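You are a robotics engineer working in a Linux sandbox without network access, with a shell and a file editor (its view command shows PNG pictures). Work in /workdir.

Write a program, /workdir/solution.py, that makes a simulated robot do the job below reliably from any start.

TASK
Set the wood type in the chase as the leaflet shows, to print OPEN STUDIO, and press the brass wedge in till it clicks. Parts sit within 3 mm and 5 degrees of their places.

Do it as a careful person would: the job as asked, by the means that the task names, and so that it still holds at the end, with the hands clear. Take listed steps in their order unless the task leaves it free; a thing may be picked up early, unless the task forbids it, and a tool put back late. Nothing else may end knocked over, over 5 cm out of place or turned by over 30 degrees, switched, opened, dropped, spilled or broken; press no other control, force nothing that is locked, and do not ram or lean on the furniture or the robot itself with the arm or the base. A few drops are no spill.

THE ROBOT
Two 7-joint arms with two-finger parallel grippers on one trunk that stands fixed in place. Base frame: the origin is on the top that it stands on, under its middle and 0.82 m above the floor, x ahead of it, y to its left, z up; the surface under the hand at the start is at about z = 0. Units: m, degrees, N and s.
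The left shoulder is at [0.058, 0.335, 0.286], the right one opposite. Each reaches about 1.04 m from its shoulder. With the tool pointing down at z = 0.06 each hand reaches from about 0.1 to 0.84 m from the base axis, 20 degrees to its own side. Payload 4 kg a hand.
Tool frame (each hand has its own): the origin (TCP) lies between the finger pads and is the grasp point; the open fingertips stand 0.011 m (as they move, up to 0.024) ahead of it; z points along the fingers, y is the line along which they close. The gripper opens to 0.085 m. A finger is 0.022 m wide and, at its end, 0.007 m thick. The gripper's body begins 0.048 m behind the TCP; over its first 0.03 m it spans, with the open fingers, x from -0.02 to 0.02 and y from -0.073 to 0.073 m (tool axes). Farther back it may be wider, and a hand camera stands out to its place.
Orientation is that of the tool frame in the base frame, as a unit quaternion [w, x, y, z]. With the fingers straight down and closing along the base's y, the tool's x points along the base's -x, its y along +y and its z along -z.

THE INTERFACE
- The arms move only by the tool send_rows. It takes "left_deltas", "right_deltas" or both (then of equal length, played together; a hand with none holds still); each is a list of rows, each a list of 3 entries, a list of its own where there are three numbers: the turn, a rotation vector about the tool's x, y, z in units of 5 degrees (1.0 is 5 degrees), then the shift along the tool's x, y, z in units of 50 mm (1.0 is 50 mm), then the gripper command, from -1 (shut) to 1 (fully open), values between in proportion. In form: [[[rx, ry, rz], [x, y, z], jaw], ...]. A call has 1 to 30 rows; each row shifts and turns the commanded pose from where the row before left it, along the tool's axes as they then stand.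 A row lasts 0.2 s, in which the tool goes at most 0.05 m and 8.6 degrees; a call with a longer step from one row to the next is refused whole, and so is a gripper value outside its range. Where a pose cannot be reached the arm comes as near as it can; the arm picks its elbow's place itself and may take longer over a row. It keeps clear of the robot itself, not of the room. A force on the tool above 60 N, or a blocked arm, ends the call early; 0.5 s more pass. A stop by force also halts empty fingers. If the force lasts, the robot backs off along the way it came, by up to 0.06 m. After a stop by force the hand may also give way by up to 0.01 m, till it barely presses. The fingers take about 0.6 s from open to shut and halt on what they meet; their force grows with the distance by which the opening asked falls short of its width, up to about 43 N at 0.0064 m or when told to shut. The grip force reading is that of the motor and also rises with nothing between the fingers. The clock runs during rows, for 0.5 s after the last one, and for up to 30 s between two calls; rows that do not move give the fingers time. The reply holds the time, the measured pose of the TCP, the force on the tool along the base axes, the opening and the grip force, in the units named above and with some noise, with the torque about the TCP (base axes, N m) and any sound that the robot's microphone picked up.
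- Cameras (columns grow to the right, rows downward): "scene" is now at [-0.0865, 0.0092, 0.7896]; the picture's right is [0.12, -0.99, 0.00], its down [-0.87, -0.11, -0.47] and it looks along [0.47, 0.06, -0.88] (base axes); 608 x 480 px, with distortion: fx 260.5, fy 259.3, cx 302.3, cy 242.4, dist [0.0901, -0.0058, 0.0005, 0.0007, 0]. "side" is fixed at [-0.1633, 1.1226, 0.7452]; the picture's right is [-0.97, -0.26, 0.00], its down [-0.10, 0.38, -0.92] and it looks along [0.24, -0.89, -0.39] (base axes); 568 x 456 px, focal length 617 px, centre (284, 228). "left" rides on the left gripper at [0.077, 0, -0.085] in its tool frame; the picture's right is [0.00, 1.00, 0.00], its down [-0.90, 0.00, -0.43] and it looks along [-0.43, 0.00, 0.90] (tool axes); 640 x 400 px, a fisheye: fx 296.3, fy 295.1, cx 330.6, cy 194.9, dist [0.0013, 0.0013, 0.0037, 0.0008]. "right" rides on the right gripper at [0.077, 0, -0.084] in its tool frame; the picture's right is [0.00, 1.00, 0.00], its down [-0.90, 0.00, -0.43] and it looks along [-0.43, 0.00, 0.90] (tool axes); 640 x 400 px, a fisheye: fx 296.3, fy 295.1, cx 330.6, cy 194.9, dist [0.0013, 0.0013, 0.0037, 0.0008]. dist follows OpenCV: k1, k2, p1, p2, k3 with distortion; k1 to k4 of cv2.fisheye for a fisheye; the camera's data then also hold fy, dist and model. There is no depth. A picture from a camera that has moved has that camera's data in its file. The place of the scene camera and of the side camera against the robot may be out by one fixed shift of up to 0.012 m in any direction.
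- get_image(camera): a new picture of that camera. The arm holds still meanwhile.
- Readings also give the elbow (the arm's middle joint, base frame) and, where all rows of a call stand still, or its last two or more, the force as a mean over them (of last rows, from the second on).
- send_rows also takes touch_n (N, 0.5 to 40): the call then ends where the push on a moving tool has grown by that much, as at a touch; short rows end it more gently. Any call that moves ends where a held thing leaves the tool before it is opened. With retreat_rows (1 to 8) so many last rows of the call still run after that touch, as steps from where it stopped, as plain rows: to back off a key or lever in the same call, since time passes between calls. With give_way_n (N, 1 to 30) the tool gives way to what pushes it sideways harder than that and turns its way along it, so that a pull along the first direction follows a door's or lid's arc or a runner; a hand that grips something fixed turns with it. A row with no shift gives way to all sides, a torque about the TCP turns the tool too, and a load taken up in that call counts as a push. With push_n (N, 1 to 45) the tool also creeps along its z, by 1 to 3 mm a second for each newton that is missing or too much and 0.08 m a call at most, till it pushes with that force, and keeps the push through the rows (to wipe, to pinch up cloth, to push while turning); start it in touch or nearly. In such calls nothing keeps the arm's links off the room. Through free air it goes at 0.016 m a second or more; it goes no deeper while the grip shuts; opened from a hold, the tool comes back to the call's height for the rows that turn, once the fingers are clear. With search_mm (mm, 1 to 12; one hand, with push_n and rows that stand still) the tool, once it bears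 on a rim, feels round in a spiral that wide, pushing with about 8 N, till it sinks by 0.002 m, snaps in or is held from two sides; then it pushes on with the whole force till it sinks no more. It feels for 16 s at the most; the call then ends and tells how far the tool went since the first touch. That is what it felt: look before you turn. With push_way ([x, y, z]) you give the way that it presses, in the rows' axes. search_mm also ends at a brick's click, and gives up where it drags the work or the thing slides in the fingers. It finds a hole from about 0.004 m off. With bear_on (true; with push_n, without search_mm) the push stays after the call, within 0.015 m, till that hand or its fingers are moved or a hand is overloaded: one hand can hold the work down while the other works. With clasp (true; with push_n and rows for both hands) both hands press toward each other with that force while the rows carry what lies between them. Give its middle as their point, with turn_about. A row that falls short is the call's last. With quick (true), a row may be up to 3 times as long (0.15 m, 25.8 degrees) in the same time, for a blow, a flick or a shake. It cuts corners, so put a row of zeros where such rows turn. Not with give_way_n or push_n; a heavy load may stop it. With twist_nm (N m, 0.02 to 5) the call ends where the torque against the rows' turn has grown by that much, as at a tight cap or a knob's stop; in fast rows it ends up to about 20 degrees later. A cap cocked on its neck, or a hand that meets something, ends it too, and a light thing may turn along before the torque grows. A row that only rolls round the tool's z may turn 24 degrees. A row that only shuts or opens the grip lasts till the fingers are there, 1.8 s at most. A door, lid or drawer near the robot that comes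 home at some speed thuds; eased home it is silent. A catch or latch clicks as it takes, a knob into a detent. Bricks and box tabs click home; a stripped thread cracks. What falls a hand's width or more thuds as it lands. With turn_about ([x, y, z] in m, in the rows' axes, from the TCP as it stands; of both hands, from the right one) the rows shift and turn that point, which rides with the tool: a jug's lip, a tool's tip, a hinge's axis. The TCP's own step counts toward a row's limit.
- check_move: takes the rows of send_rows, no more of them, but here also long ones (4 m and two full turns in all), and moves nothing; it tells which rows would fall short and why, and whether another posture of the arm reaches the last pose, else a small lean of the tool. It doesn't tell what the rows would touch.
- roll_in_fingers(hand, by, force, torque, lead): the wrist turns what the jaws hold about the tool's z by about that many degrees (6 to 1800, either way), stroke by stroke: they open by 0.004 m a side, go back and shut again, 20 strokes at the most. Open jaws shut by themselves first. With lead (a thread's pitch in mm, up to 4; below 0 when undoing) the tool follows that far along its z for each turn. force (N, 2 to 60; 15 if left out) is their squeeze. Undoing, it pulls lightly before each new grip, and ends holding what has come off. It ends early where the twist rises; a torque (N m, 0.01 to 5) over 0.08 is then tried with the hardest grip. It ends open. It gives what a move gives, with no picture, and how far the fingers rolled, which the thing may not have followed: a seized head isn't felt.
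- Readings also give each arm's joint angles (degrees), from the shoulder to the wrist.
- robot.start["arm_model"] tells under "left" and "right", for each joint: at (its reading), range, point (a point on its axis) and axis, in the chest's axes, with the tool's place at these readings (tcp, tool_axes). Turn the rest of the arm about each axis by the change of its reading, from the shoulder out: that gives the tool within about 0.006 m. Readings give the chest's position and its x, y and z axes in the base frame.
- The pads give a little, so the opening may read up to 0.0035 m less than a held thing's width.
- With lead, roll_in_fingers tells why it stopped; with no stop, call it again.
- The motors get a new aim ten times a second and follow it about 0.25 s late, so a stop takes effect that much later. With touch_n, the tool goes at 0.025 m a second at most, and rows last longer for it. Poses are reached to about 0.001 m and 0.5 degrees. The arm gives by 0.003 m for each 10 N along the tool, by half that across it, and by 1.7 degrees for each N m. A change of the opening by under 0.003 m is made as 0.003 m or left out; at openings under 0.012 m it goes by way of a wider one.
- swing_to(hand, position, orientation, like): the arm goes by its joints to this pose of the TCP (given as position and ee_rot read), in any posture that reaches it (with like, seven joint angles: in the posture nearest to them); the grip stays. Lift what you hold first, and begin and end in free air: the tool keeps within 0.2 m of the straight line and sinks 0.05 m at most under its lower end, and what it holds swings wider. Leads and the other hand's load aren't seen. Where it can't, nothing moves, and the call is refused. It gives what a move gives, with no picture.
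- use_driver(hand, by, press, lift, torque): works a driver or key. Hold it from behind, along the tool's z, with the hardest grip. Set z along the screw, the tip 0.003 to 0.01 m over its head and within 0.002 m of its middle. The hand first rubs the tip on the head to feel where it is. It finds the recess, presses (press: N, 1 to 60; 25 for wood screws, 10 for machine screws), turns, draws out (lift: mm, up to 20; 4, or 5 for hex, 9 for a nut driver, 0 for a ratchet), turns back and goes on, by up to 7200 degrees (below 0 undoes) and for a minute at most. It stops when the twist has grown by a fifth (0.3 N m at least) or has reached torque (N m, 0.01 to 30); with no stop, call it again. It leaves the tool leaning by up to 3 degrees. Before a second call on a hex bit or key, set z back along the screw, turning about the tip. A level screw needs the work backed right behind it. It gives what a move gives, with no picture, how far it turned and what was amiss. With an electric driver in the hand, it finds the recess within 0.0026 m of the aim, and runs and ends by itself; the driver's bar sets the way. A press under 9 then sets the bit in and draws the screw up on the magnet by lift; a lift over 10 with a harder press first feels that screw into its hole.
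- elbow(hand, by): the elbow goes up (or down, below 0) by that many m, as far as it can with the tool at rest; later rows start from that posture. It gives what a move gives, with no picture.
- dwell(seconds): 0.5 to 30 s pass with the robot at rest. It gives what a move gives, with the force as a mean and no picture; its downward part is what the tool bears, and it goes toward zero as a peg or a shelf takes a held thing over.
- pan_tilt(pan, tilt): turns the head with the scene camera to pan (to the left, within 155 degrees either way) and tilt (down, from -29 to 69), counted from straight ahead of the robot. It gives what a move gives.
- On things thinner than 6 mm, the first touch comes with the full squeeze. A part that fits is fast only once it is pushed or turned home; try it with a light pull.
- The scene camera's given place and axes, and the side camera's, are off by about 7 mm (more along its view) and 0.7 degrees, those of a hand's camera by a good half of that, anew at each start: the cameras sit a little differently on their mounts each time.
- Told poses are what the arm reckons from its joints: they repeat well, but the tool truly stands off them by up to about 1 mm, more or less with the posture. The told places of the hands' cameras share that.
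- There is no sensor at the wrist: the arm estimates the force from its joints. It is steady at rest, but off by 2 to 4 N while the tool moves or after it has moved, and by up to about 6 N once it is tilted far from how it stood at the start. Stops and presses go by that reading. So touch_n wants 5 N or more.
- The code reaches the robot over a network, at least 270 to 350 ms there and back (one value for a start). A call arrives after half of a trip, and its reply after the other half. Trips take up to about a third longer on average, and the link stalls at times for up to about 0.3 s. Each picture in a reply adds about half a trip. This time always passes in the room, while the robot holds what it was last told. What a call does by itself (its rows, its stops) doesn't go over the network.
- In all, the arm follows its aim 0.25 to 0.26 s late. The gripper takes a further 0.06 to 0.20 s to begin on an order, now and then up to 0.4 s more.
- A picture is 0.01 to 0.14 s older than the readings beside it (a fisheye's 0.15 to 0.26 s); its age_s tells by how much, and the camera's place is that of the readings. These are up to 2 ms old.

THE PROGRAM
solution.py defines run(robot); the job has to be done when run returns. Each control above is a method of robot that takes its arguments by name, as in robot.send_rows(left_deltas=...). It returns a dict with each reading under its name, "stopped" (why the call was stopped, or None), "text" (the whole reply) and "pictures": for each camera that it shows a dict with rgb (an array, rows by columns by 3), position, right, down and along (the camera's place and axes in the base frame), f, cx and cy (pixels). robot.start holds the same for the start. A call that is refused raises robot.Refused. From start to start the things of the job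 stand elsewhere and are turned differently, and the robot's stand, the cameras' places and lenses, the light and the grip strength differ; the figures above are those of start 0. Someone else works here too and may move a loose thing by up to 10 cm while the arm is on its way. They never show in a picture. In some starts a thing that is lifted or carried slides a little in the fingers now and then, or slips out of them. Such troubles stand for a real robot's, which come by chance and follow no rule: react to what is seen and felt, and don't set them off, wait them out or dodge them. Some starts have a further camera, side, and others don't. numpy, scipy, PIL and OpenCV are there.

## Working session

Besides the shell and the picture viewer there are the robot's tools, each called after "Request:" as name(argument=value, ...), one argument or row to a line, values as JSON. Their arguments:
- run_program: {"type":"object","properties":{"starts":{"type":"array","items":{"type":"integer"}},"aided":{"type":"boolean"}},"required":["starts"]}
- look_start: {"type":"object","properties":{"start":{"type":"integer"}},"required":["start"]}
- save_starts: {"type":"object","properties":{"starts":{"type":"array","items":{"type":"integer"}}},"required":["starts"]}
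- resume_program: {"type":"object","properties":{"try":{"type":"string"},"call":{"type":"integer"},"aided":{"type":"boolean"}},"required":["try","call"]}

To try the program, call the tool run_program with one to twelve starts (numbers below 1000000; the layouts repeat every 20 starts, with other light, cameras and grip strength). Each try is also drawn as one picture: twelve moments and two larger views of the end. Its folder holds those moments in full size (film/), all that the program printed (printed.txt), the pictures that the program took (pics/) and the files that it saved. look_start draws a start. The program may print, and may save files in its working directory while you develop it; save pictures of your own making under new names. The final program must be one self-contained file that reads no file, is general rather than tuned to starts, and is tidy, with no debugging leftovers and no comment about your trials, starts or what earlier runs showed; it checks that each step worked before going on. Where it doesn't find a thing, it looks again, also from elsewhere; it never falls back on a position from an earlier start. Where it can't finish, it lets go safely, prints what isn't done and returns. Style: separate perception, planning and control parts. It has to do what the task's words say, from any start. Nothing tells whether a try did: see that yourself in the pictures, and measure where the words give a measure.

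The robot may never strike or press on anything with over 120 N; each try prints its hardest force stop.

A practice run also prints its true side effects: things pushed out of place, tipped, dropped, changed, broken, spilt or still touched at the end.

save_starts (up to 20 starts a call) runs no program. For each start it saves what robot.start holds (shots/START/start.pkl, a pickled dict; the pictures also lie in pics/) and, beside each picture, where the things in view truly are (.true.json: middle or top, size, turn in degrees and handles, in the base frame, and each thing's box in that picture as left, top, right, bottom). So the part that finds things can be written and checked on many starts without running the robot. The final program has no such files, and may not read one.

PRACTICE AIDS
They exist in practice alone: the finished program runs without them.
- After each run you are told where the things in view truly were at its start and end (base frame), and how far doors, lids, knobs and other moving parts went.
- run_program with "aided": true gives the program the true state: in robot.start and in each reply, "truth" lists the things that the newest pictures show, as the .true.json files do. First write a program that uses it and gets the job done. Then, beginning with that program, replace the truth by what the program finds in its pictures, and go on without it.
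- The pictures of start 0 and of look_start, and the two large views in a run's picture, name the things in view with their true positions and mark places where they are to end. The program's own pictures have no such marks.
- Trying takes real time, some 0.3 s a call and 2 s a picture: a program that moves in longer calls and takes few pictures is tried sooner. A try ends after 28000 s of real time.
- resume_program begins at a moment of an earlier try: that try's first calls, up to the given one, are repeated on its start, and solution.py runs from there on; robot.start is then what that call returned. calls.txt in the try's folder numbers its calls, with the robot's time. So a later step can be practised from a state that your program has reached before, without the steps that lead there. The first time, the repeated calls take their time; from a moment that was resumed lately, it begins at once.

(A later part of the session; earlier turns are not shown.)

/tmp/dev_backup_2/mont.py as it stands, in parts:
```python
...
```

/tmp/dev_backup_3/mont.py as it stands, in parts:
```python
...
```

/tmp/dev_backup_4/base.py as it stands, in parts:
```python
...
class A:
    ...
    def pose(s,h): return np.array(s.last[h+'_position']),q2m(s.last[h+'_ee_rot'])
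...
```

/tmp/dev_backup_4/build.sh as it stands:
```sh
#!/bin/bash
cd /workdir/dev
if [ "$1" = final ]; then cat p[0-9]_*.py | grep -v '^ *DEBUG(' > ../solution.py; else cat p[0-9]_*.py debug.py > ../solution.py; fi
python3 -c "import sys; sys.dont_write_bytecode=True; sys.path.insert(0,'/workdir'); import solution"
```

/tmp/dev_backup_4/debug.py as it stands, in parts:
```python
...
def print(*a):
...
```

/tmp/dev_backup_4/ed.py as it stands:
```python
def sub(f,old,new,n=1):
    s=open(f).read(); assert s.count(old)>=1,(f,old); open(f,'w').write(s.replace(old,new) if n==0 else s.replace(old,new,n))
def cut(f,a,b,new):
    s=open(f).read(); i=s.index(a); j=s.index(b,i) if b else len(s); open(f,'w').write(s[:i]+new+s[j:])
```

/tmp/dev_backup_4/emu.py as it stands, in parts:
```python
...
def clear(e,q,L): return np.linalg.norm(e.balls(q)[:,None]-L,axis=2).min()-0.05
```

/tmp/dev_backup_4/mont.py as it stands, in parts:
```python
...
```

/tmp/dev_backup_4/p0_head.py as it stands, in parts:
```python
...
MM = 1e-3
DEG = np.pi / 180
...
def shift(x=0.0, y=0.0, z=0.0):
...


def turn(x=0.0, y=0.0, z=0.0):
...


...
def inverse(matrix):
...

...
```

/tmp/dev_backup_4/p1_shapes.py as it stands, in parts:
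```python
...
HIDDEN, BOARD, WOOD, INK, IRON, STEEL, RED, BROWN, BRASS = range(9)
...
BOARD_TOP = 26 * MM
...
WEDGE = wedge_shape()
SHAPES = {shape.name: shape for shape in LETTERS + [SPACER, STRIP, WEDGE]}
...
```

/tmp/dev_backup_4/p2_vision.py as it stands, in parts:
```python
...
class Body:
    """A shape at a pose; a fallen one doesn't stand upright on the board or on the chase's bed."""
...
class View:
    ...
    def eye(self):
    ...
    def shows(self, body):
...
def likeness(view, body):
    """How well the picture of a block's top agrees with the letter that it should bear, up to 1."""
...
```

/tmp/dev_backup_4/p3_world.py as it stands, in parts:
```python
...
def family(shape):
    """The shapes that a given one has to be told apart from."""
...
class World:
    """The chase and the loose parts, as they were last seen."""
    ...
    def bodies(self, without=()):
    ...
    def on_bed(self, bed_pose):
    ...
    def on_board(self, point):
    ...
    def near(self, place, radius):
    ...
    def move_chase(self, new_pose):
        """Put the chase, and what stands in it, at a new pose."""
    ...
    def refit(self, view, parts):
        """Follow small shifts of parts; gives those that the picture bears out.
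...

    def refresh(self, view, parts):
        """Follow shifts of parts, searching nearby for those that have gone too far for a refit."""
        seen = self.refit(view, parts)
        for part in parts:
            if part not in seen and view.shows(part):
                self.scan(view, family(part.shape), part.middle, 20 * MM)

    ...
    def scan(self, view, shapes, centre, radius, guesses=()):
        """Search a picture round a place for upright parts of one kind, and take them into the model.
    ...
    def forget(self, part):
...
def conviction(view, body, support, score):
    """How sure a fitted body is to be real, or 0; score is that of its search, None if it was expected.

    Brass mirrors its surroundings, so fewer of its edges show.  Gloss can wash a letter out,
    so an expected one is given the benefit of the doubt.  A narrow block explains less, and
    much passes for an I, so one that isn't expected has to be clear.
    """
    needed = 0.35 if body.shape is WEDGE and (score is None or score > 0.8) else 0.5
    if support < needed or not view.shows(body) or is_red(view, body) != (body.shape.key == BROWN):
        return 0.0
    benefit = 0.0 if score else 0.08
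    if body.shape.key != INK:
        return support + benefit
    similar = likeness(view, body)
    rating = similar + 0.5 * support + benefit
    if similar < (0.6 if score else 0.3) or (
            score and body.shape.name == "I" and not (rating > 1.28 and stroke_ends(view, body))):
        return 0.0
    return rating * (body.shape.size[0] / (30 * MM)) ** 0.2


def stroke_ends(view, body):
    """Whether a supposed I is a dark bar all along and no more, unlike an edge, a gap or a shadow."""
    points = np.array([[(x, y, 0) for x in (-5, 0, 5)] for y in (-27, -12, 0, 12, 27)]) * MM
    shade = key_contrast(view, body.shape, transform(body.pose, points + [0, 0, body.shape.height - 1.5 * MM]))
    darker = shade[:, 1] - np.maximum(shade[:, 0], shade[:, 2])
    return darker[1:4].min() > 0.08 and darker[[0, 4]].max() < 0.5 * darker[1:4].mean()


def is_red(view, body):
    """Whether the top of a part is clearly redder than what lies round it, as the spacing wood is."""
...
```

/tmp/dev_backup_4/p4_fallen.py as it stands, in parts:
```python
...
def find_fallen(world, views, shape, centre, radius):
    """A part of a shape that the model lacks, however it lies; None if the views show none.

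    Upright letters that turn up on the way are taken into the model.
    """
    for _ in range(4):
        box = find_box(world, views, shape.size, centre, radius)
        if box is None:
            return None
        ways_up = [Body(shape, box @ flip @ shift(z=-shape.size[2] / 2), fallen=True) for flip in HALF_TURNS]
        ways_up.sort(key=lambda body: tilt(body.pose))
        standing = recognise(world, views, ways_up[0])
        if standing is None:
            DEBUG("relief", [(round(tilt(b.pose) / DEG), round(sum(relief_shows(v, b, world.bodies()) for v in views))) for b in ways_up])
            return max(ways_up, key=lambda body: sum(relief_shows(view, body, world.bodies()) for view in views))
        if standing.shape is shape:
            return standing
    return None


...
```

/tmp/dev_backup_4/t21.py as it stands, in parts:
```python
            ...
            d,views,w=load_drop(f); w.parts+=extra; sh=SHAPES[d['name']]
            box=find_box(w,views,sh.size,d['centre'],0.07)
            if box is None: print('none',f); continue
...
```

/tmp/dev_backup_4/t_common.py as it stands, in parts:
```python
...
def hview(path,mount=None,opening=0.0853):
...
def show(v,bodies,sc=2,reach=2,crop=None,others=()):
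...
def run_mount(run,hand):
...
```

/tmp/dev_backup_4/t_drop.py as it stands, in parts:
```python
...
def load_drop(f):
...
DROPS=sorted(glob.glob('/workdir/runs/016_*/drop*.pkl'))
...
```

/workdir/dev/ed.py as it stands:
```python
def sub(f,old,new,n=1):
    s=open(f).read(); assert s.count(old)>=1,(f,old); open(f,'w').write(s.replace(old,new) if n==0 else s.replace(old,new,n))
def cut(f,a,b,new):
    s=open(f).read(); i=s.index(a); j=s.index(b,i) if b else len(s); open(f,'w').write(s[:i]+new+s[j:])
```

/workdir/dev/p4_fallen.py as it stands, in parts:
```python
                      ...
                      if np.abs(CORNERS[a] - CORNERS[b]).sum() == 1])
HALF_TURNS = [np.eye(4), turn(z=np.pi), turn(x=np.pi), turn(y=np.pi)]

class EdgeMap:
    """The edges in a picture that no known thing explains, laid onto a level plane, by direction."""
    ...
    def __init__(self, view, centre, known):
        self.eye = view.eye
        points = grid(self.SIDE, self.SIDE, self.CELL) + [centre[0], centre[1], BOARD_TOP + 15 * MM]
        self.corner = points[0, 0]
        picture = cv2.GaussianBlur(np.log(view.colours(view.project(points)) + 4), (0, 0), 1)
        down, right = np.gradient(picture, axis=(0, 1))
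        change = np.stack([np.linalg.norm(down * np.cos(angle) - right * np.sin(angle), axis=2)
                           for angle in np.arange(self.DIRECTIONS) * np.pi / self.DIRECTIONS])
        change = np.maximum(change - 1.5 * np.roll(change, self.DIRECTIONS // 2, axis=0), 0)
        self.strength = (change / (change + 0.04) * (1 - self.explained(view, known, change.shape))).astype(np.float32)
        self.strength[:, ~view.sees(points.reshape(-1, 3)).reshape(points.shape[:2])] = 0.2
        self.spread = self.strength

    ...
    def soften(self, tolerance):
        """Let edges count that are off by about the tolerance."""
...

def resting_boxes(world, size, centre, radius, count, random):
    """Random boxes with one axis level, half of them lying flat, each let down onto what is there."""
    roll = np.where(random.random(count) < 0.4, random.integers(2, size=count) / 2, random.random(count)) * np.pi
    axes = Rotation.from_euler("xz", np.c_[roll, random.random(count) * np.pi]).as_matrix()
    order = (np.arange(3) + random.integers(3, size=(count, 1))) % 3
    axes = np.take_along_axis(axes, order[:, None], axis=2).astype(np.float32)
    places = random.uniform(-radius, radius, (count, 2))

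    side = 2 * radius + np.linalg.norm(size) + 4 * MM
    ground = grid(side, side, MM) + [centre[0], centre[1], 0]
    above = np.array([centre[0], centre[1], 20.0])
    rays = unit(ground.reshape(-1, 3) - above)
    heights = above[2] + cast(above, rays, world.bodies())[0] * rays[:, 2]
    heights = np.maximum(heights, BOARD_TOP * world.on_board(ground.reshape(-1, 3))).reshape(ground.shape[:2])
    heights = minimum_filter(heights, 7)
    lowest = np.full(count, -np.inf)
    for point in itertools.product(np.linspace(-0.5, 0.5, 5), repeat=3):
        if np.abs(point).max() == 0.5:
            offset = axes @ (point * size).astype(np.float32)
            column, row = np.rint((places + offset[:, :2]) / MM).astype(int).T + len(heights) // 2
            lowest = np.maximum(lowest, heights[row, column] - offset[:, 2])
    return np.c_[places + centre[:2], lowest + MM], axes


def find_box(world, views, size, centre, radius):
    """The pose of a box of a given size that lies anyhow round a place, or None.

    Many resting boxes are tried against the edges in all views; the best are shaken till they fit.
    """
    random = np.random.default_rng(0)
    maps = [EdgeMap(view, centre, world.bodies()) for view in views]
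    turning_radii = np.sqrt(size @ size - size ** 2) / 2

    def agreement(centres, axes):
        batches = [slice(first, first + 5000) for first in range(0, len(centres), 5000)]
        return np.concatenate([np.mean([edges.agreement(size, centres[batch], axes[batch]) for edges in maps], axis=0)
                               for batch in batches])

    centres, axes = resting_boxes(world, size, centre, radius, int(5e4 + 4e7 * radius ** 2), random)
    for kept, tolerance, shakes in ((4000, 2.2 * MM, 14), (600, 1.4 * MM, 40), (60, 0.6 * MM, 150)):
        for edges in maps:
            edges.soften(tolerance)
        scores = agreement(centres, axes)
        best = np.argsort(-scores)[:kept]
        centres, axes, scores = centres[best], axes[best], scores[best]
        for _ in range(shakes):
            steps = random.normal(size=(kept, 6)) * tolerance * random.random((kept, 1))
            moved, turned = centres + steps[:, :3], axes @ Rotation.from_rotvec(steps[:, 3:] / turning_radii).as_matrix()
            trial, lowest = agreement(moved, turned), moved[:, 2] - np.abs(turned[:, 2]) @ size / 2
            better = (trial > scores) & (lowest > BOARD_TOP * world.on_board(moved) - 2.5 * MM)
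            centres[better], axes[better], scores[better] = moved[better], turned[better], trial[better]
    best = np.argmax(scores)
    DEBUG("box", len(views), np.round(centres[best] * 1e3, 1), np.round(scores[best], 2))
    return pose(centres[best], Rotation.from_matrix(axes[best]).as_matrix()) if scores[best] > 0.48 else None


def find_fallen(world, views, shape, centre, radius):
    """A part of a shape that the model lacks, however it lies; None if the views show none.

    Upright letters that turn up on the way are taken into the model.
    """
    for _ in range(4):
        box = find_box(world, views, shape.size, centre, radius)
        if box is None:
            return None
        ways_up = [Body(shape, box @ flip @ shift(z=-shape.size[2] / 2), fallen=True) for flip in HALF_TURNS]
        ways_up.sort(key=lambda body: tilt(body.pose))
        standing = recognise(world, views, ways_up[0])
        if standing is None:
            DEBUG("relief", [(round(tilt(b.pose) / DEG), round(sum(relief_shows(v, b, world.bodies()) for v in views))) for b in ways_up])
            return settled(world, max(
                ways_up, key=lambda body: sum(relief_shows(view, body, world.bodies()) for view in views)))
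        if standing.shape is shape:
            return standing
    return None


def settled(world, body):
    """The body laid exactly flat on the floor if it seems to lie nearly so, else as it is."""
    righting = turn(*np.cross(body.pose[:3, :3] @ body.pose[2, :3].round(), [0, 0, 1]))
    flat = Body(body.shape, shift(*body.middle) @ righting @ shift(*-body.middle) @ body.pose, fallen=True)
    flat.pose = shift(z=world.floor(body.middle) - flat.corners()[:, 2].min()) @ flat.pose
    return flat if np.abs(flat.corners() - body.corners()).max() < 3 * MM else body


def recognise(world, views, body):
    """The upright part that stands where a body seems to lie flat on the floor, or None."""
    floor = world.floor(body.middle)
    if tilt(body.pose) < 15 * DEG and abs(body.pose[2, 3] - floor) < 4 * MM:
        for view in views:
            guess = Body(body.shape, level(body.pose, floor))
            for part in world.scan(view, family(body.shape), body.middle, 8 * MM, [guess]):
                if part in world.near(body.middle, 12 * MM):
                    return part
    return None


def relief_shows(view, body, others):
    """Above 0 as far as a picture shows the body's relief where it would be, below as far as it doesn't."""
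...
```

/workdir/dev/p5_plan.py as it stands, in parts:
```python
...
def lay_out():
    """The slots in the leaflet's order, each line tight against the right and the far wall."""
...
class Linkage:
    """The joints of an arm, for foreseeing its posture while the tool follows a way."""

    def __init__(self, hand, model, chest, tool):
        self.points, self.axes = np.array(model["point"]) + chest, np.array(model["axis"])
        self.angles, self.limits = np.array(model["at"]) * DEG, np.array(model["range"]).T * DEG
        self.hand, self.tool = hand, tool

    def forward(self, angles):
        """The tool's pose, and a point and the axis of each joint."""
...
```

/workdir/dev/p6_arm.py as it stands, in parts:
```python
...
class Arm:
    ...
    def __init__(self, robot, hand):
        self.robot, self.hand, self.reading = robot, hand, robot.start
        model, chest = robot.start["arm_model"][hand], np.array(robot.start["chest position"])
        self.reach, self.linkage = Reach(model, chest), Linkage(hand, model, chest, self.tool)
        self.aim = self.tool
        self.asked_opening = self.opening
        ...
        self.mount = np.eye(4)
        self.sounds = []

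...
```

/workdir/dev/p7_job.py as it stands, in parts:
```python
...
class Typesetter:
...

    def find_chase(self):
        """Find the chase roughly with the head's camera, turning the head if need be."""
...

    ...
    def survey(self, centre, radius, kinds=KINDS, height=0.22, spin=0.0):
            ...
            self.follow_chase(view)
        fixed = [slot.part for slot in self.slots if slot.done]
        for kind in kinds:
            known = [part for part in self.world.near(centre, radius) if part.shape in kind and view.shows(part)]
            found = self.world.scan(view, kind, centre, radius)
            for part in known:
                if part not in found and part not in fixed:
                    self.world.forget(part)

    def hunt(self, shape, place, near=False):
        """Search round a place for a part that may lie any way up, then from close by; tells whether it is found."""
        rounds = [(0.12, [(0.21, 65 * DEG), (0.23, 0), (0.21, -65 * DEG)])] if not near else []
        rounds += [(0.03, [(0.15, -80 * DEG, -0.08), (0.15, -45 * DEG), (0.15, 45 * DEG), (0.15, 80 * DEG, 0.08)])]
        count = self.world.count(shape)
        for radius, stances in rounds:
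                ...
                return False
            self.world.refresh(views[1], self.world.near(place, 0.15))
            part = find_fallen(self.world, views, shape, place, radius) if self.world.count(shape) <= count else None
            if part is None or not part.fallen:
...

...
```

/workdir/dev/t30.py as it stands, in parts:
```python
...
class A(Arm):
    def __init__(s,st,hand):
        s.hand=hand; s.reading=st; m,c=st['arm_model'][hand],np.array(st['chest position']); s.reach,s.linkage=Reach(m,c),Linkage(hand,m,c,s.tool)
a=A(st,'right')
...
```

Request:
resume_program(
  try="021_start33",
  call=519,
  aided=true,
)

```text
start 33: the program ran to its end; ended at 945 s after 24 calls; force stops 0; side effects: none; picture: runs/023_start33/film.png
truly, at the start (base frame, m): type chase middle [0.306, 0.026, 0.034], turned -90.0 degrees; letter o block middle [0.304, 0.246, 0.038], turned -90.0 degrees; letter p block middle [0.375, 0.377, 0.038], turned -90.0 degrees; letter e block middle [0.233, 0.181, 0.038], turned -90.0 degrees; letter n block middle [0.304, 0.311, 0.038], turned -90.0 degrees; letter s block middle [0.231, 0.376, 0.038], turned -90.0 degrees; letter t block middle [0.377, 0.182, 0.038], turned -90.0 degrees; letter u block middle [0.376, 0.312, 0.038], turned -90.0 degrees; letter d block middle [0.232, 0.311, 0.038], turned -90.0 degrees; letter i block middle [0.305, 0.181, 0.038], turned -90.0 degrees; letter o block middle [0.232, 0.246, 0.038], turned -90.0 degrees; end spacer middle [0.377, -0.148, 0.036], turned -90.0 degrees; spacing strip middle [0.302, -0.234, 0.036], turned -90.0 degrees; locking wedge middle [0.237, -0.234, 0.037], turned -90.0 degrees; filbert brush middle [0.648, 0.303, 0.144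], turned 126.0 degrees; round brush middle [0.638, 0.265, 0.114], turned -162.0 degrees
truly, at the end (base frame, m): type chase middle [0.306, 0.026, 0.034], turned -90.0 degrees; letter o block middle [0.345, -0.042, 0.042], turned -90.0 degrees; letter p block middle [0.345, -0.012, 0.042], turned -90.0 degrees; letter e block middle [0.345, 0.018, 0.042], turned -90.0 degrees; letter n block middle [0.344, 0.048, 0.042], turned -90.0 degrees; letter s block middle [0.289, -0.042, 0.042], turned -90.0 degrees; letter t block middle [0.288, -0.012, 0.042], turned -90.0 degrees; letter u block middle [0.288, 0.018, 0.042], turned -89.0 degrees; letter d block middle [0.288, 0.051, 0.042], turned -88.0 degrees; letter i block middle [0.271, 0.092, 0.037], turned 91.0 degrees; letter o block middle [0.232, 0.246, 0.038], turned -90.0 degrees; end spacer middle [0.344, 0.086, 0.04], turned -90.0 degrees; spacing strip middle [0.317, 0.026, 0.04], turned -90.0 degrees; locking wedge middle [0.237, -0.234, 0.037], turned -90.0 degrees; paint tube middle [0.238, 0.542, 0.011], turned 91.0 degrees; paint tube middle [0.286, 0.542, 0.011], turned 91.0 degrees
not done, because the chase can't be measured with the hand's camera; still to be set: O, P, E, N, spacer, strip, S, T, U, D, I, O, wedge
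```

```bash
cd /workdir/runs; cut -c1-200 023_start33/debug.txt; grep -n "model\|\"at\"" -r ../dev/e*.py | head
```

```text
move 908.3 r [297.0, -549.7, 247.7] e[-3.0, 0.3, -2.3] F[1.9, 0.3, 2.0] w84.7    J[-31, 1, 20, 118, -10, 55, 147] E[0.07, -0.34, 0.71]
move 913.6 r [299.4, -550.0, 249.5] e[-0.6, 0.0, -0.5] F[1.7, 0.7, 2.1] w84.7 swing   J[-100, 20, -74, 109, 21, 66, 109] E[0.03, -0.46, 0.68]
move 917.4 l [200.4, 619.3, 199.5] e[0.4, -0.7, -0.5] F[0.4, -1.2, 0.1] w84.7    J[-116, 60, -107, 116, 56, 90, 86] E[-0.11, 0.65, 0.5]
move 921.8 l [200.8, 619.9, 200.7] e[0.8, -0.1, 0.7] F[-0.3, -0.4, 0.1] w84.7 swing   J[-91, 12, -31, 117, 8, 53, 145] E[0.05, 0.42, 0.7]
move 925.8 l [200.7, 619.7, 200.1] e[0.7, -0.3, 0.1] F[0.1, -1.9, 1.8] w84.7 swing   J[-120, 47, -96, 116, 48, 76, 98] E[-0.1, 0.58, 0.58]
uneasy left
uneasy left
uneasy left
move 928.4 l [201.0, 619.5, 200.0] e[0.3, -0.2, -0.1] F[-0.6, -1.7, 1.5] w84.7 elbow -0.049   J[-118, 54, -102, 116, 53, 84, 91] E[-0.11, 0.62, 0.54]
move 929.5 l [201.0, 619.5, 200.0] e[0.3, -0.2, -0.1] F[-0.4, -1.6, 1.5] w84.7    J[-119, 54, -102, 116, 53, 84, 91] E[-0.11, 0.62, 0.54]
move 930.7 l [199.9, 619.5, 199.9] e[-0.5, -0.3, -0.2] F[-0.8, -1.5, 1.1] w84.7    J[-119, 54, -102, 116, 53, 84, 91] E[-0.11, 0.62, 0.54]
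move 931.8 l [200.0, 619.5, 199.9] e[0.0, -0.5, -0.1] F[-0.8, -1.5, 1.1] w84.7    J[-119, 54, -102, 116, 53, 84, 91] E[-0.11, 0.62, 0.54]
move 932.9 l [200.0, 619.5, 199.9] e[0.0, -0.5, -0.1] F[-0.9, -1.5, 1.1] w84.7    J[-119, 54, -102, 116, 53, 84, 91] E[-0.11, 0.62, 0.54]
uneasy left
uneasy left
uneasy left
move 935.1 l [200.0, 619.5, 199.9] e[0.0, -0.2, -0.0] F[-0.9, -1.5, 1.0] w84.7    J[-119, 54, -102, 116, 53, 84, 91] E[-0.11, 0.62, 0.54]
move 936.2 l [200.0, 619.5, 199.9] e[-0.0, -0.4, -0.1] F[-0.9, -1.5, 1.0] w84.7    J[-119, 54, -102, 116, 53, 84, 91] E[-0.11, 0.62, 0.54]
move 937.5 l [199.7, 620.4, 200.1] e[-0.3, 0.4, 0.1] F[-1.8, -1.3, 2.2] w84.7    J[-119, 54, -102, 116, 53, 84, 91] E[-0.11, 0.62, 0.54]
move 938.8 l [199.8, 620.2, 200.2] e[-0.2, 0.2, 0.2] F[-1.7, -1.2, 2.3] w84.7    J[-119, 54, -102, 116, 53, 84, 91] E[-0.11, 0.62, 0.54]
uneasy left
uneasy left
uneasy left
move 941.0 l [199.8, 620.2, 200.2] e[-0.1, 0.1, 0.1] F[-1.8, -1.2, 2.3] w84.7    J[-119, 54, -102, 116, 53, 84, 91] E[-0.11, 0.62, 0.54]
move 942.2 l [199.8, 620.2, 200.2] e[-0.2, 0.1, 0.1] F[-1.8, -1.2, 2.3] w84.7    J[-119, 54, -102, 116, 53, 84, 91] E[-0.11, 0.62, 0.54]
move 943.4 l [199.8, 620.2, 200.2] e[-0.2, 0.2, 0.2] F[-1.8, -1.2, 2.2] w84.7    J[-119, 54, -102, 116, 53, 84, 91] E[-0.11, 0.62, 0.54]
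move 944.5 l [199.8, 620.2, 200.2] e[-0.2, 0.2, 0.2] F[-1.8, -1.2, 2.3] w84.7    J[-119, 54, -102, 116, 53, 84, 91] E[-0.11, 0.62, 0.54]
## not done, because the chase can't be measured with the hand's camera; still to be set: O, P, E, N, spacer, strip, S, T, U, D, I, O, wedge
../dev/emu.py:4:        m=start['arm_model'][hand]; s.at=np.array(m['at'])*DEG; s.pt=np.array(m['point'])+start['chest position']; s.ax=np.array(m['axis'])
```

```bash
cd /workdir/dev; cat > /tmp/e5.py <<'EOF'
import sys; sys.path.insert(0,'/workdir/dev')
from ed import *
sub('p5_plan.py','''    def __init__(self, hand, model, chest, tool):
''','''    def __init__(self, hand, model, chest, angles, tool):
''')
sub('p5_plan.py','''        self.hand, self.tool = hand, tool
''','''        self.hand, self.tool = hand, np.eye(4)
        self.tool = inverse(self.forward(angles)[0]) @ tool
''')
sub('p6_arm.py',"Linkage(hand, model, chest, self.tool)","Linkage(hand, model, chest, self.angles, self.tool)")
EOF
python3 /tmp/e5.py; sed -i 's/Linkage(hand,m,c,s.tool)/Linkage(hand,m,c,s.angles,s.tool)/' t25.py t30.py; ./build.sh; python3 t25.py 0 9
```

```text
0 [0.29, -0.013]  right +++++-++++++- left +++++++++++++
9 [0.252, 0.097]  right +++++++++++++ left -------------
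```

Request:
resume_program(
  try="021_start33",
  call=519,
  aided=true,
)

```text
start 33: the program ran to its end; ended at 1206 s after 155 calls; force stops 0; side effects: none; picture: runs/024_start33/film.png
truly, at the start (base frame, m): type chase middle [0.306, 0.026, 0.034], turned -90.0 degrees; letter o block middle [0.304, 0.246, 0.038], turned -90.0 degrees; letter p block middle [0.375, 0.377, 0.038], turned -90.0 degrees; letter e block middle [0.233, 0.181, 0.038], turned -90.0 degrees; letter n block middle [0.304, 0.311, 0.038], turned -90.0 degrees; letter s block middle [0.231, 0.376, 0.038], turned -90.0 degrees; letter t block middle [0.377, 0.182, 0.038], turned -90.0 degrees; letter u block middle [0.376, 0.312, 0.038], turned -90.0 degrees; letter d block middle [0.232, 0.311, 0.038], turned -90.0 degrees; letter i block middle [0.305, 0.181, 0.038], turned -90.0 degrees; letter o block middle [0.232, 0.246, 0.038], turned -90.0 degrees; end spacer middle [0.377, -0.148, 0.036], turned -90.0 degrees; spacing strip middle [0.302, -0.234, 0.036], turned -90.0 degrees; locking wedge middle [0.237, -0.234, 0.037], turned -90.0 degrees; filbert brush middle [0.648, 0.303, 0.144], turned 126.0 degrees; round brush middle [0.638, 0.265, 0.114], turned -162.0 degrees
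truly, at the end (base frame, m): type chase middle [0.306, 0.026, 0.034], turned -90.0 degrees; letter o block middle [0.345, -0.042, 0.042], turned -90.0 degrees; letter p block middle [0.345, -0.012, 0.042], turned -90.0 degrees; letter e block middle [0.345, 0.018, 0.042], turned -90.0 degrees; letter n block middle [0.344, 0.048, 0.042], turned -90.0 degrees; letter s block middle [0.289, -0.042, 0.042], turned -90.0 degrees; letter t block middle [0.288, -0.012, 0.042], turned -90.0 degrees; letter u block middle [0.288, 0.018, 0.042], turned -89.0 degrees; letter d block middle [0.288, 0.051, 0.042], turned -88.0 degrees; letter i block middle [0.271, 0.092, 0.037], turned -95.0 degrees; letter o block middle [0.233, 0.246, 0.038], turned -90.0 degrees; end spacer middle [0.344, 0.086, 0.04], turned -90.0 degrees; spacing strip middle [0.317, 0.026, 0.04], turned -90.0 degrees; locking wedge middle [0.237, -0.234, 0.037], turned -90.0 degrees; paint tube middle [0.238, 0.542, 0.011], turned 91.0 degrees; paint tube middle [0.286, 0.542, 0.011], turned 91.0 degrees
another try: O met something on its way into the chase
O is set
P is set
E is set
N is set
spacer is set
strip is set
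S is set
T is set
U is set
D is set
I lies tilted by 74 degrees
not done, because I can't be taken up as it lies; still to be set: I, O, wedge
```

```bash
cd /workdir/runs; sed -n '/## D is set/,$p' 024_start33/debug.txt | grep -v '^check\|r0.00$\|^hit\|^refit' | sed 's/F\[.*//' | cut -c1-150 | tail -42; cat ../dev/t_drop.py
```

```text
move 1086.3 l [199.9, 620.0, 199.8] e[-0.1, 0.0, -0.2] 
move 1089.0 r [305.3, -374.1, 235.4] e[1.0, 0.4, 0.2] 
move 1091.0 r [305.2, -374.0, 235.4] e[0.9, 0.5, 0.2] 
move 1093.2 r [308.4, -198.1, 219.6] e[0.4, 1.1, -0.4] 
move 1098.6 r [294.8, 35.3, 189.6] e[0.5, -0.1, -0.4] 
chase [305.9 25.8 25.5] yaw -89.50 tilt 0.0 s0.95
move 1107.4 r [297.6, -354.9, 231.7] e[-0.6, -0.0, 1.8] 
move 1109.7 r [298.3, -354.6, 231.5] e[0.1, 0.3, 1.6] 
move 1112.1 r [300.1, -550.0, 251.3] e[0.1, 0.0, 1.3] 
move 1114.5 l [228.2, 528.8, 197.7] e[-0.5, -0.2, 0.3] 
move 1116.3 l [228.3, 528.9, 197.6] e[-0.4, -0.1, 0.2] 
move 1117.7 l [256.6, 437.7, 195.4] e[-0.9, -0.4, 0.5] 
move 1119.4 l [257.7, 437.9, 195.5] e[0.2, -0.2, 0.6] 
move 1120.7 l [276.4, 377.6, 193.9] e[-0.3, 0.2, 0.6] 
move 1122.3 l [276.6, 377.7, 193.9] e[-0.1, 0.3, 0.6] 
move 1123.8 l [296.2, 316.4, 192.0] e[0.4, -0.4, 0.4] 
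move 1125.2 l [296.2, 316.2, 192.1] e[0.4, -0.6, 0.5] 
move 1126.7 l [314.9, 256.2, 190.4] e[-0.1, 0.1, 0.4] 
move 1131.4 l [285.1, 346.7, 192.4] e[-1.1, -0.4, -0.3] 
move 1133.1 l [286.3, 346.7, 192.8] e[0.1, -0.4, 0.1] 
move 1134.4 l [266.8, 407.6, 194.1] e[-0.3, -0.2, -0.2] 
move 1136.0 l [266.8, 407.5, 194.1] e[-0.3, -0.3, -0.2] 
move 1137.4 l [237.9, 498.0, 196.9] e[-0.4, -0.7, 0.2] 
move 1139.2 l [237.9, 498.0, 197.0] e[-0.4, -0.7, 0.3] 
move 1141.1 l [198.9, 619.5, 199.7] e[-1.1, -0.5, -0.3] 
move 1144.6 r [296.0, -204.1, 189.5] e[-0.5, 0.4, -0.5] 
move 1150.7 r [292.2, 31.8, 210.6] e[0.0, -0.3, 0.6] 
move 1154.8 r [305.5, 41.2, 230.8] e[-0.3, 0.4, 0.8] 
move 1158.9 r [319.4, 32.0, 211.0] e[0.0, -0.1, 1.0] 
box 3 [271.6  92.4  45.7] 0.51
relief [(78, -11), (78, -11), (102, 0), (102, 0)]
move 1174.8 r [272.8, 172.2, 150.0] e[0.4, -0.1, -0.0] 
move 1178.3 r [281.2, 101.2, 150.2] e[-1.0, -0.3, 0.2] 
move 1182.9 r [261.0, 101.7, 150.4] e[0.0, 0.2, 0.4] 
move 1186.4 r [271.0, 172.2, 150.0] e[0.3, -0.1, 0.0] 
box 4 [271.8  91.3  47.4] 0.51
relief [(74, 47), (74, 47), (106, 22), (106, 22)]
## I lies tilted by 74 degrees
## not done, because I can't be taken up as it lies; still to be set: I, O, wedge
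move 1201.8 r [296.8, -484.2, 240.0] e[-0.5, 0.1, -0.9] 
move 1203.8 r [297.5, -483.6, 240.3] e[0.2, 0.7, -0.6] 
move 1205.4 r [300.4, -549.3, 249.1] e[0.4, 0.7, -0.9] 
from t_common import *
def load_drop(f):
    d=pickle.load(open(f,'rb'))
    views=[]
    for lens,p,tool in d['views']:
        v=View(lens,None,tool,0.085); v.pose=p; views.append(v)
    w=World(); w.board=d['board']
    for n,p in d['bodies']:
        if n=='chase': w.chase=Body(CHASE,p)
        else: w.parts.append(Body(SHAPES[n],p))
    return d,views,w
DROPS=sorted(glob.glob('/workdir/runs/016_*/drop*.pkl'))
def crop(v,c,im,sc,half=70):
    x,y=(v.project(np.array([c[0],c[1],0.04]))*sc).astype(int); h=int(half*sc)
    im=cv2.copyMakeBorder(im,h,h,h,h,0); return im[y:y+2*h,x:x+2*h]
if __name__=='__main__':
    ims=[]
    for f in DROPS:
        d,views,w=load_drop(f)
        v=views[-1]; im=crop(v,d['centre'],show(v,[],1),1,95).copy()
        cv2.putText(im,f"{f.split('start')[1][:3]}/{f[-5]} {d['name']} {d['lean']/DEG:.0f} {len(views)}",(2,12),0,.45,(255,255,255),1); ims.append(im)
    while len(ims)%7: ims.append(ims[0]*0)
    cv2.imwrite('/workdir/pics/v.png',np.vstack([np.hstack(ims[i:i+7]) for i in range(0,len(ims),7)]))
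    print(d['truth'][:2])
```

```bash
cd /workdir/runs; grep -n '^hit\|^refit\|^##' 024_start33/debug.txt | grep -v 'r0.00$' | awk '/##/ || (/hit/ && $4>70 && $4<125 && substr($3,2)<300) || (/refit/ && substr($3,2)<-45 && $4<-10)' | cut -c1-120 | head -30; cd ..; python3 dev/mont.py 3 1.3 160,100,480,340 024_start33:1098.6 024_start33:1150.7 024_start33:1154.8 024_start33:1174.8 024_start33:1178.3 024_start33:1182.9
```

```text
76:## another try: O met something on its way into the chase
121:## O is set
122:## P is set
123:## E is set
124:## N is set
183:## spacer is set
184:## strip is set
185:## S is set
186:## T is set
187:## U is set
188:## D is set
377:hit L [265.6 92.0 29.4] yaw -89.26 tilt 0.0 s0.55 ncc0.71 r1.02
428:refit D [-24.7 -17.9 -0.0] yaw 1.41 tilt 0.0 s0.92
451:refit D [-24.2 -17.0 0.0] yaw 1.79 tilt 0.0 s0.80
460:## I lies tilted by 74 degrees
461:## not done, because I can't be taken up as it lies; still to be set: I, O, wedgeTraceback (most recent call last):
  File "/workdir/dev/mont.py", line 5, in <module>
    run,tt=a.split(':'); f=pic_at(run,float(tt))
                           ~~~~~~^^^^^^^^^^^^^^^
  File "/workdir/dev/t_common.py", line 29, in pic_at
    return pics[next((i for i,x in enumerate(times) if x>=t),-1)]
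           ~~~~^^^^^^^^^^^^^^^^^^^^^^^^^^^^^^^^^^^^^^^^^^^^^^^^^^
IndexError: list index out of range
```

```bash
cd /workdir/dev; cat > /tmp/e6.py <<'EOF'
import sys; sys.path.insert(0,'/workdir/dev')
from ed import *
cut('p3_world.py','    def refresh(self','    def find_chase(','''    def doubtful(self, views, parts):
        """Follow shifts of parts; gives those that most views fail to bear out and that aren't found nearby."""
        seen, doubtful = [self.refit(view, parts) for view in views], []
        for part in parts:
            against = [view for view, found in zip(views, seen) if part not in found and view.shows(part)]
            if (len(against) > sum(part in found for found in seen)
                    and part not in self.scan(against[0], family(part.shape), part.middle, 20 * MM)):
                doubtful.append(part)
        return doubtful

''')
sub('p7_job.py','''            self.world.refresh(views[1], self.world.near(place, 0.15))
''','''            self.dismiss(self.world.doubtful(views, self.world.near(place, 0.15)))
''')
cut('p7_job.py','        fixed = [slot.part for slot','    def hunt(','''        for kind in kinds:
            known = [part for part in self.world.near(centre, radius) if part.shape in kind and view.shows(part)]
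            found = self.world.scan(view, kind, centre, radius)
            self.dismiss([part for part in known if part not in found])

    def dismiss(self, parts):
        """Forget parts that were not seen, except those that are set, which only a review may undo."""
        for part in parts:
            if not any(slot.done and slot.part is part for slot in self.slots):
                self.world.forget(part)

''')
cut('p3_world.py','    Brass mirrors its','def stroke_ends','''    Brass mirrors its surroundings, so fewer of its edges show.  Gloss can wash a letter out,
    so an expected one is given the benefit of the doubt.  A narrow block explains less, and
    any edge or corner passes for an I or an L, so one that isn't expected has to be clear.
    """
    needed = 0.35 if body.shape is WEDGE and (score is None or score > 0.8) else 0.5
    if support < needed or not view.shows(body) or is_red(view, body) != (body.shape.key == BROWN):
        return 0.0
    benefit = 0.0 if score else 0.08
    if body.shape.key != INK:
        return support + benefit
    similar = likeness(view, body)
    rating = similar + 0.5 * support + benefit
    if similar < (0.6 if score else 0.3) or (score and body.shape.name in "IL" and rating < 1.28):
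        return 0.0
    if score and body.shape.name == "I" and not stroke_ends(view, body):
        return 0.0
    return rating * (body.shape.size[0] / (30 * MM)) ** 0.2


''')
EOF
python3 /tmp/e6.py; ./build.sh; grep -h '^hit L' ../runs/021*/debug.txt | grep -v 'ncc0.00\|r0.00' | awk '{print substr($NF,2)}' | sort -n | tr '\n' ' '
```

```text
0.88 0.89 0.91 0.92 0.94 0.95 0.96 0.99 0.99 1.00 1.01 1.02 1.05 1.06 1.06 1.09 1.12 1.12 1.15 1.15 1.17 1.18 1.18 1.20 1.21 1.22 1.25 1.26 1.26 1.26 1.29 1.30 1.30 1.33 1.35 1.40 1.42 1.43 1.44 1.45 1.45 1.46 1.46 1.46 1.47 
```

Request:
resume_program(
  try="021_start33",
  call=519,
  aided=true,
)

```text
start 33: the program ran to its end; ended at 1205 s after 155 calls; force stops 0; side effects: none; picture: runs/025_start33/film.png
truly, at the start (base frame, m): type chase middle [0.306, 0.026, 0.034], turned -90.0 degrees; letter o block middle [0.304, 0.246, 0.038], turned -90.0 degrees; letter p block middle [0.375, 0.377, 0.038], turned -90.0 degrees; letter e block middle [0.233, 0.181, 0.038], turned -90.0 degrees; letter n block middle [0.304, 0.311, 0.038], turned -90.0 degrees; letter s block middle [0.231, 0.376, 0.038], turned -90.0 degrees; letter t block middle [0.377, 0.182, 0.038], turned -90.0 degrees; letter u block middle [0.376, 0.312, 0.038], turned -90.0 degrees; letter d block middle [0.232, 0.311, 0.038], turned -90.0 degrees; letter i block middle [0.305, 0.181, 0.038], turned -90.0 degrees; letter o block middle [0.232, 0.246, 0.038], turned -90.0 degrees; end spacer middle [0.377, -0.148, 0.036], turned -90.0 degrees; spacing strip middle [0.302, -0.234, 0.036], turned -90.0 degrees; locking wedge middle [0.237, -0.234, 0.037], turned -90.0 degrees; filbert brush middle [0.648, 0.303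, 0.144], turned 126.0 degrees; round brush middle [0.638, 0.265, 0.114], turned -162.0 degrees
truly, at the end (base frame, m): type chase middle [0.306, 0.026, 0.034], turned -90.0 degrees; letter o block middle [0.345, -0.042, 0.042], turned -90.0 degrees; letter p block middle [0.345, -0.012, 0.042], turned -90.0 degrees; letter e block middle [0.345, 0.018, 0.042], turned -90.0 degrees; letter n block middle [0.344, 0.048, 0.042], turned -90.0 degrees; letter s block middle [0.289, -0.042, 0.042], turned -90.0 degrees; letter t block middle [0.288, -0.012, 0.042], turned -90.0 degrees; letter u block middle [0.288, 0.018, 0.042], turned -89.0 degrees; letter d block middle [0.288, 0.051, 0.042], turned -88.0 degrees; letter i block middle [0.271, 0.092, 0.037], turned -95.0 degrees; letter o block middle [0.233, 0.246, 0.038], turned -90.0 degrees; end spacer middle [0.344, 0.086, 0.04], turned -90.0 degrees; spacing strip middle [0.317, 0.026, 0.04], turned -90.0 degrees; locking wedge middle [0.237, -0.234, 0.037], turned -90.0 degrees; paint tube middle [0.238, 0.542, 0.011], turned 91.0 degrees; paint tube middle [0.286, 0.542, 0.011], turned 91.0 degrees
another try: O met something on its way into the chase
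O is set
P is set
E is set
N is set
spacer is set
strip is set
S is set
T is set
U is set
D is set
I lies tilted by 100 degrees
not done, because I can't be taken up as it lies; still to be set: I, O, wedge
```

```bash
cd /workdir/runs; sed -n '/## D is set/,$p' 025_start33/debug.txt | grep '^box\|^relief\|^##\|^hit L.*r1\|^hit I.*r[01].[1-9]\|refit [ILU]' | cut -c1-130 | tail -20; ls 025_start33/pics/*.png | tail -9; tail -3 025_start33/calls.txt; head -3 025_start33/calls.txt; grep -c get_image 025_start33/calls.txt;  ls 025_start33/pics/*.png | wc -l
```

```text
## D is set
hit L [376.3 247.7 26.0] yaw -89.70 tilt 0.0 s1.00 ncc0.00 r1.54
hit L [376.2 247.7 26.0] yaw -89.72 tilt 0.0 s1.00 ncc0.89 r1.46
hit L [376.1 247.1 25.9] yaw -89.40 tilt 0.0 s1.00 ncc0.00 r1.55
hit L [375.6 247.3 25.9] yaw -89.49 tilt 0.0 s0.90 ncc0.00 r1.45
hit L [375.6 247.2 26.0] yaw -89.62 tilt 0.0 s0.90 ncc0.88 r1.37
refit U [7.6 -17.3 -0.0] yaw 0.12 tilt 0.0 s1.00
refit U [7.7 -17.8 -0.0] yaw 0.19 tilt 0.1 s0.98
refit U [7.7 -18.0 -0.0] yaw 0.21 tilt 0.0 s0.97
box 3 [270.6  90.1  36.4] 0.71
relief [(87, -22), (87, -22), (93, 47), (93, 47)]
refit U [8.7 -17.3 0.0] yaw 0.14 tilt 0.0 s0.96
refit U [8.7 -17.2 -0.0] yaw 0.45 tilt 0.0 s0.97
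refit U [7.9 -16.5 -0.1] yaw 0.24 tilt 0.0 s1.00
refit U [8.7 -16.1 0.0] yaw 0.06 tilt 0.1 s0.98
box 4 [271.8  89.6  37.5] 0.68
relief [(80, 26), (80, 26), (100, 87), (100, 87)]
## I lies tilted by 100 degrees
## not done, because I can't be taken up as it lies; still to be set: I, O, wedge
025_start33/pics/698_left.png
025_start33/pics/708_right.png
025_start33/pics/712_right.png
025_start33/pics/715_right.png
025_start33/pics/718_right.png
025_start33/pics/722_right.png
025_start33/pics/725_right.png
025_start33/pics/730_right.png
025_start33/pics/733_right.png
672 1200.6 s send_rows
673 1202.7 s elbow
674 1204.9 s send_rows
1 6.7 s send_rows
2 15.5 s swing_to
3 20.6 s send_rows
104
27
```

```bash
cd /workdir/dev; cp p4_fallen.py /tmp/p4_old.py; cat > /tmp/e7.py <<'EOF'
import sys; sys.path.insert(0,'/workdir/dev')
from ed import *
cut('p4_fallen.py','def find_box(','def find_fallen(','''def find_box(world, views, size, centre, radius):
    """The pose of a box of a given size that lies anyhow round a place, or None.

    Many resting boxes are tried against the edges in all views; the best are shaken till they fit.
    Those that lie flat stay flat, and are favoured.
    """
    random = np.random.default_rng(0)
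    maps = [EdgeMap(view, centre, world.bodies()) for view in views]
    turning_radii = np.sqrt(size @ size - size ** 2) / 2

    def agreement(centres, axes):
        batches = [slice(first, first + 5000) for first in range(0, len(centres), 5000)]
        return np.concatenate([np.mean([edges.agreement(size, centres[batch], axes[batch]) for edges in maps], axis=0)
                               for batch in batches])

    centres, axes, flat = resting_boxes(world, size, centre, radius, int(5e4 + 4e7 * radius ** 2), random)
    for kept, tolerance, shakes in ((4000, 2.2 * MM, 14), (600, 1.4 * MM, 40), (60, 0.6 * MM, 150)):
        for edges in maps:
            edges.soften(tolerance)
        scores = agreement(centres, axes)
        best = np.concatenate([np.flatnonzero(group)[np.argsort(-scores[group])[:kept // 2]] for group in (flat, ~flat)])
        centres, axes, flat, scores = centres[best], axes[best], flat[best], scores[best]
        free = np.where(flat[:, None], np.c_[np.tile([1, 1, 0], (len(best), 1)), np.abs(axes[:, 2]).round()], 1)
        for _ in range(shakes):
            steps = random.normal(size=free.shape) * free * tolerance * random.random((len(best), 1))
            moved, turned = centres + steps[:, :3], axes @ Rotation.from_rotvec(steps[:, 3:] / turning_radii).as_matrix()
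            trial, lowest = agreement(moved, turned), moved[:, 2] - np.abs(turned[:, 2]) @ size / 2
            better = (trial > scores) & (lowest > BOARD_TOP * world.on_board(moved) - 2.5 * MM)
            centres[better], axes[better], scores[better] = moved[better], turned[better], trial[better]
    best = np.argmax(scores + FLAT_BONUS * flat)
    DEBUG("box", len(views), np.round(centres[best] * 1e3, 1), np.round(scores[flat].max(), 2), np.round(scores[~flat].max(), 2))
    return pose(centres[best], Rotation.from_matrix(axes[best]).as_matrix()) if scores.max() > 0.48 else None


''')
sub('p4_fallen.py','''    """Random boxes with one axis level, half of them lying flat, each let down onto what is there."""
    roll = np.where(random.random(count) < 0.4, random.integers(2, size=count) / 2, random.random(count)) * np.pi
''','''    """Random boxes with one axis level, each let down onto what is there: middles, axes, and which lie flat."""
    flat = random.random(count) < 0.4
    roll = np.where(flat, random.integers(2, size=count) / 2, random.random(count)) * np.pi
''')
sub('p4_fallen.py',"    return np.c_[places + centre[:2], lowest + MM], axes\n","    return np.c_[places + centre[:2], lowest + MM * ~flat], axes, flat\n")
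sub('p4_fallen.py',"HALF_TURNS =","FLAT_BONUS = 0.07\nHALF_TURNS =")
EOF
python3 /tmp/e7.py; cat > t31.py <<'EOF'
from t_drop import *
from multiprocessing import Pool
log=[]
def DEBUG(k,*a):
    if k=='box': log.append(a)
def one(f):
    if f=='I':
        m=run_mount('025_start33','right'); views=[hview(f'/workdir/runs/025_start33/pics/{n}_right.png',m,0.085) for n in (722,725,730,733)]
        w=World(); w.move_chase(shift(.3059,.0258,BOARD_TOP)@turn(z=-89.5*DEG)); w.board=w.chase.pose
        for s in lay_out()[:10]: w.parts.append(Body(s.shape,w.on_bed(shift(s.x-(2.4*MM if s.shape.name=='D' else 0),s.y))))
        name,c,tr='I',np.array([.271,.09,0]),None
    else:
        d,views,w=load_drop(f); name,c=d['name'],d['centre']
        tr=[t for t in d['truth'] if (name.lower()+' block' in t['name'] or (len(name)>1 and name in t['name']))]
        tr=min(tr,key=lambda t:np.linalg.norm(np.array(t['centre'][:2])-c[:2])) if tr else None
    box=find_box(w,views,SHAPES[name].size,c,0.07 if f!='I' else 0.03)
    return f"{f[-13:-4]} {name} {len(views)}v {log[-1][1:]} off-flat {None if box is None else round(np.degrees(np.arccos(min(np.abs(box[2,:3]).max(),1))))} truth {tr and (tr['centre'],tr.get('tilt'))}"
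import __main__
find_box.__globals__['DEBUG']=DEBUG
with Pool(4) as p:
    for r in p.imap(one,['I']+DROPS): print(r.replace('np.float32','').replace('np.float64','').replace('array',''),flush=True)
EOF
nproc; time python3 t31.py
```

```text
2
 I 4v (([271.6,  90.3,  37. ]), (0.65), (0.68)) off-flat 0 truth None
101/drop0 I 4v (([288. , 292.5,  33. ]), (0.71), (0.76)) off-flat 0 truth ([0.288, 0.291, 0.033], 90)
101/drop1 T 4v (([273.9, 159.6,  40. ]), (0.6), (0.61)) off-flat 0 truth ([0.274, 0.16, 0.042], 0)
101/drop2 wedge 4v (([206.4, -87.9,  36. ]), (0.55), (0.6)) off-flat 0 truth ([0.208, -0.088, 0.036], 90)
101/drop3 U 4v (([270.8, 217. ,  46.5]), (0.56), (0.7)) off-flat 28 truth ([0.27, 0.216, 0.046], 152)
106/drop0 I 4v (([272. , 114.3,  35.5]), (0.68), (0.76)) off-flat 17 truth ([0.272, 0.115, 0.036], 112)
106/drop1 T 4v (([348. , 161.5,  36. ]), (0.62), (0.62)) off-flat 0 truth ([0.348, 0.161, 0.038], 0)
106/drop2 S 4v (([247.9, 241.3,  48. ]), (0.44), (0.65)) off-flat 41 truth ([0.248, 0.241, 0.047], 41)
106/drop3 strip 4v (([ 295.9, -230.4,   35.5]), (0.72), (0.72)) off-flat 0 truth ([0.295, -0.231, 0.036], 0)
106/drop4 spacer 4v (([ 353.7, -125.7,   42.5]), (0.46), (0.57)) off-flat 18 truth ([0.353, -0.126, 0.043], 21)
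106/drop5 wedge 4v (([ 231.8, -131.4,   42.1]), (0.54), (0.62)) off-flat 11 truth ([0.23, -0.131, 0.048], 8)
106/drop6 E 4v (([270.3,  64. ,  40.4]), (0.59), (0.64)) off-flat 0 truth ([0.27, 0.063, 0.042], 0)
110/drop0 I 4v (([284. , 182.7,  33. ]), (0.59), (0.59)) off-flat 0 truth ([0.284, 0.181, 0.033], 90)
110/drop1 U 4v (([382.9, 184.4,  40. ]), (0.64), (0.6)) off-flat 0 truth ([0.384, 0.186, 0.038], 180)
110/drop2 spacer 4v (([331.6, 105.5,  39.5]), (0.76), (0.77)) off-flat 0 truth ([0.331, 0.105, 0.04], 0)
110/drop3 O 4v (([331.4, 112.1,  40. ]), (0.56), (0.59)) off-flat 0 truth ([0.266, 0.24, 0.038], 180)
110/drop4 P 4v (([383.6, 184.7,  40. ]), (0.64), (0.66)) off-flat 0 truth ([0.331, 0.145, 0.056], 90)
110/drop5 E 4v (([331. , 143.9,  56. ]), (0.64), (0.66)) off-flat 0 truth ([0.252, 0.111, 0.048], 160)
110/drop6 T 4v (([335.3, 202.2,  41. ]), (0.7), (0.73)) off-flat 0 truth ([0.336, 0.203, 0.041], 90)
117/drop0 D 4v (([277.1,  51.5,  40.3]), (0.66), (0.69)) off-flat 0 truth ([0.275, 0.052, 0.042], 0)
117/drop1 S 4v (([248.8, 258.3,  36. ]), (0.72), (0.73)) off-flat 0 truth ([0.248, 0.259, 0.038], 0)
117/drop2 strip 4v (([304.7, -46. ,  46.9]), (0.59), (0.73)) off-flat 4 truth ([0.304, -0.046, 0.046], 5)
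117/drop3 T 4v (([276.2,  51.1,  40.3]), (0.62), (0.64)) off-flat 0 truth ([0.28, 0.003, 0.051], 41)
117/drop4 O 4v (([249.2, 259.8,  36. ]), (0.75), (0.76)) off-flat 0 truth ([0.246, 0.227, 0.041], 90)
117/drop5 U 4v (([274.1,  22.7,  47.3]), (0.59), (0.68)) off-flat 21 truth ([0.273, 0.025, 0.048], 65)
117/drop6 E 4v (([348.3,   0.5,  40.3]), (0.61), (0.66)) off-flat 0 truth ([0.348, 0.002, 0.042], 180)
real	2m13.423s
user	4m19.644s
sys	0m3.693s
```

```bash
cd /workdir/dev; cat > /tmp/e8.py <<'EOF'
import sys; sys.path.insert(0,'/workdir/dev')
from ed import *
cut('p4_fallen.py','def settled(','def recognise(','')
sub('p4_fallen.py','''            return settled(world, max(
                ways_up, key=lambda body: sum(relief_shows(view, body, world.bodies()) for view in views)))
''','''            return max(ways_up, key=lambda body: sum(relief_shows(view, body, world.bodies()) for view in views))
''')
sub('p4_fallen.py','def resting_boxes(world, size, centre','def resting_boxes(world, shape, centre')
sub('p4_fallen.py','''    """Random boxes with one axis level, each let down onto what is there: middles, axes, and which lie flat."""
    flat = random.random(count) < 0.4
''','''    """Random poses of a shape's box with one axis level, let down onto what is there, some onto the relief.

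    Gives their middles, their axes, and which of them lie flat.
    """
    size, flat = shape.size, random.random(count) < 0.4
''')
sub('p4_fallen.py',"    return np.c_[places + centre[:2], lowest + MM * ~flat], axes, flat\n","""    face_down = axes[:, 2, 2] ** 2 * random.random(count) > 0.6
    return np.c_[places + centre[:2], lowest + np.where(flat, face_down * (shape.height - size[2]), MM)], axes, flat
""")
sub('p4_fallen.py','''def find_box(world, views, size, centre, radius):
    """The pose of a box of a given size that lies anyhow round a place, or None.
''','''def find_box(world, views, shape, centre, radius):
    """The pose of a shape's box that lies anyhow round a place, or None.
''')
sub('p4_fallen.py',"    random = np.random.default_rng(0)\n","    size, random = shape.size, np.random.default_rng(0)\n")
sub('p4_fallen.py',"resting_boxes(world, size, centre, radius, int","resting_boxes(world, shape, centre, radius, int")
sub('p4_fallen.py',"find_box(world, views, shape.size, centre","find_box(world, views, shape, centre")
sub('p4_fallen.py',"FLAT_BONUS = 0.07\n","")
sub('p4_fallen.py',"FLAT_BONUS * flat","0.06 * flat")
sub('t31.py',"SHAPES[name].size,c","SHAPES[name],c")
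sub('t21.py',"views,sh.size,d","views,sh,d")
EOF
python3 /tmp/e8.py; ./build.sh
```

```text
(no output)
```

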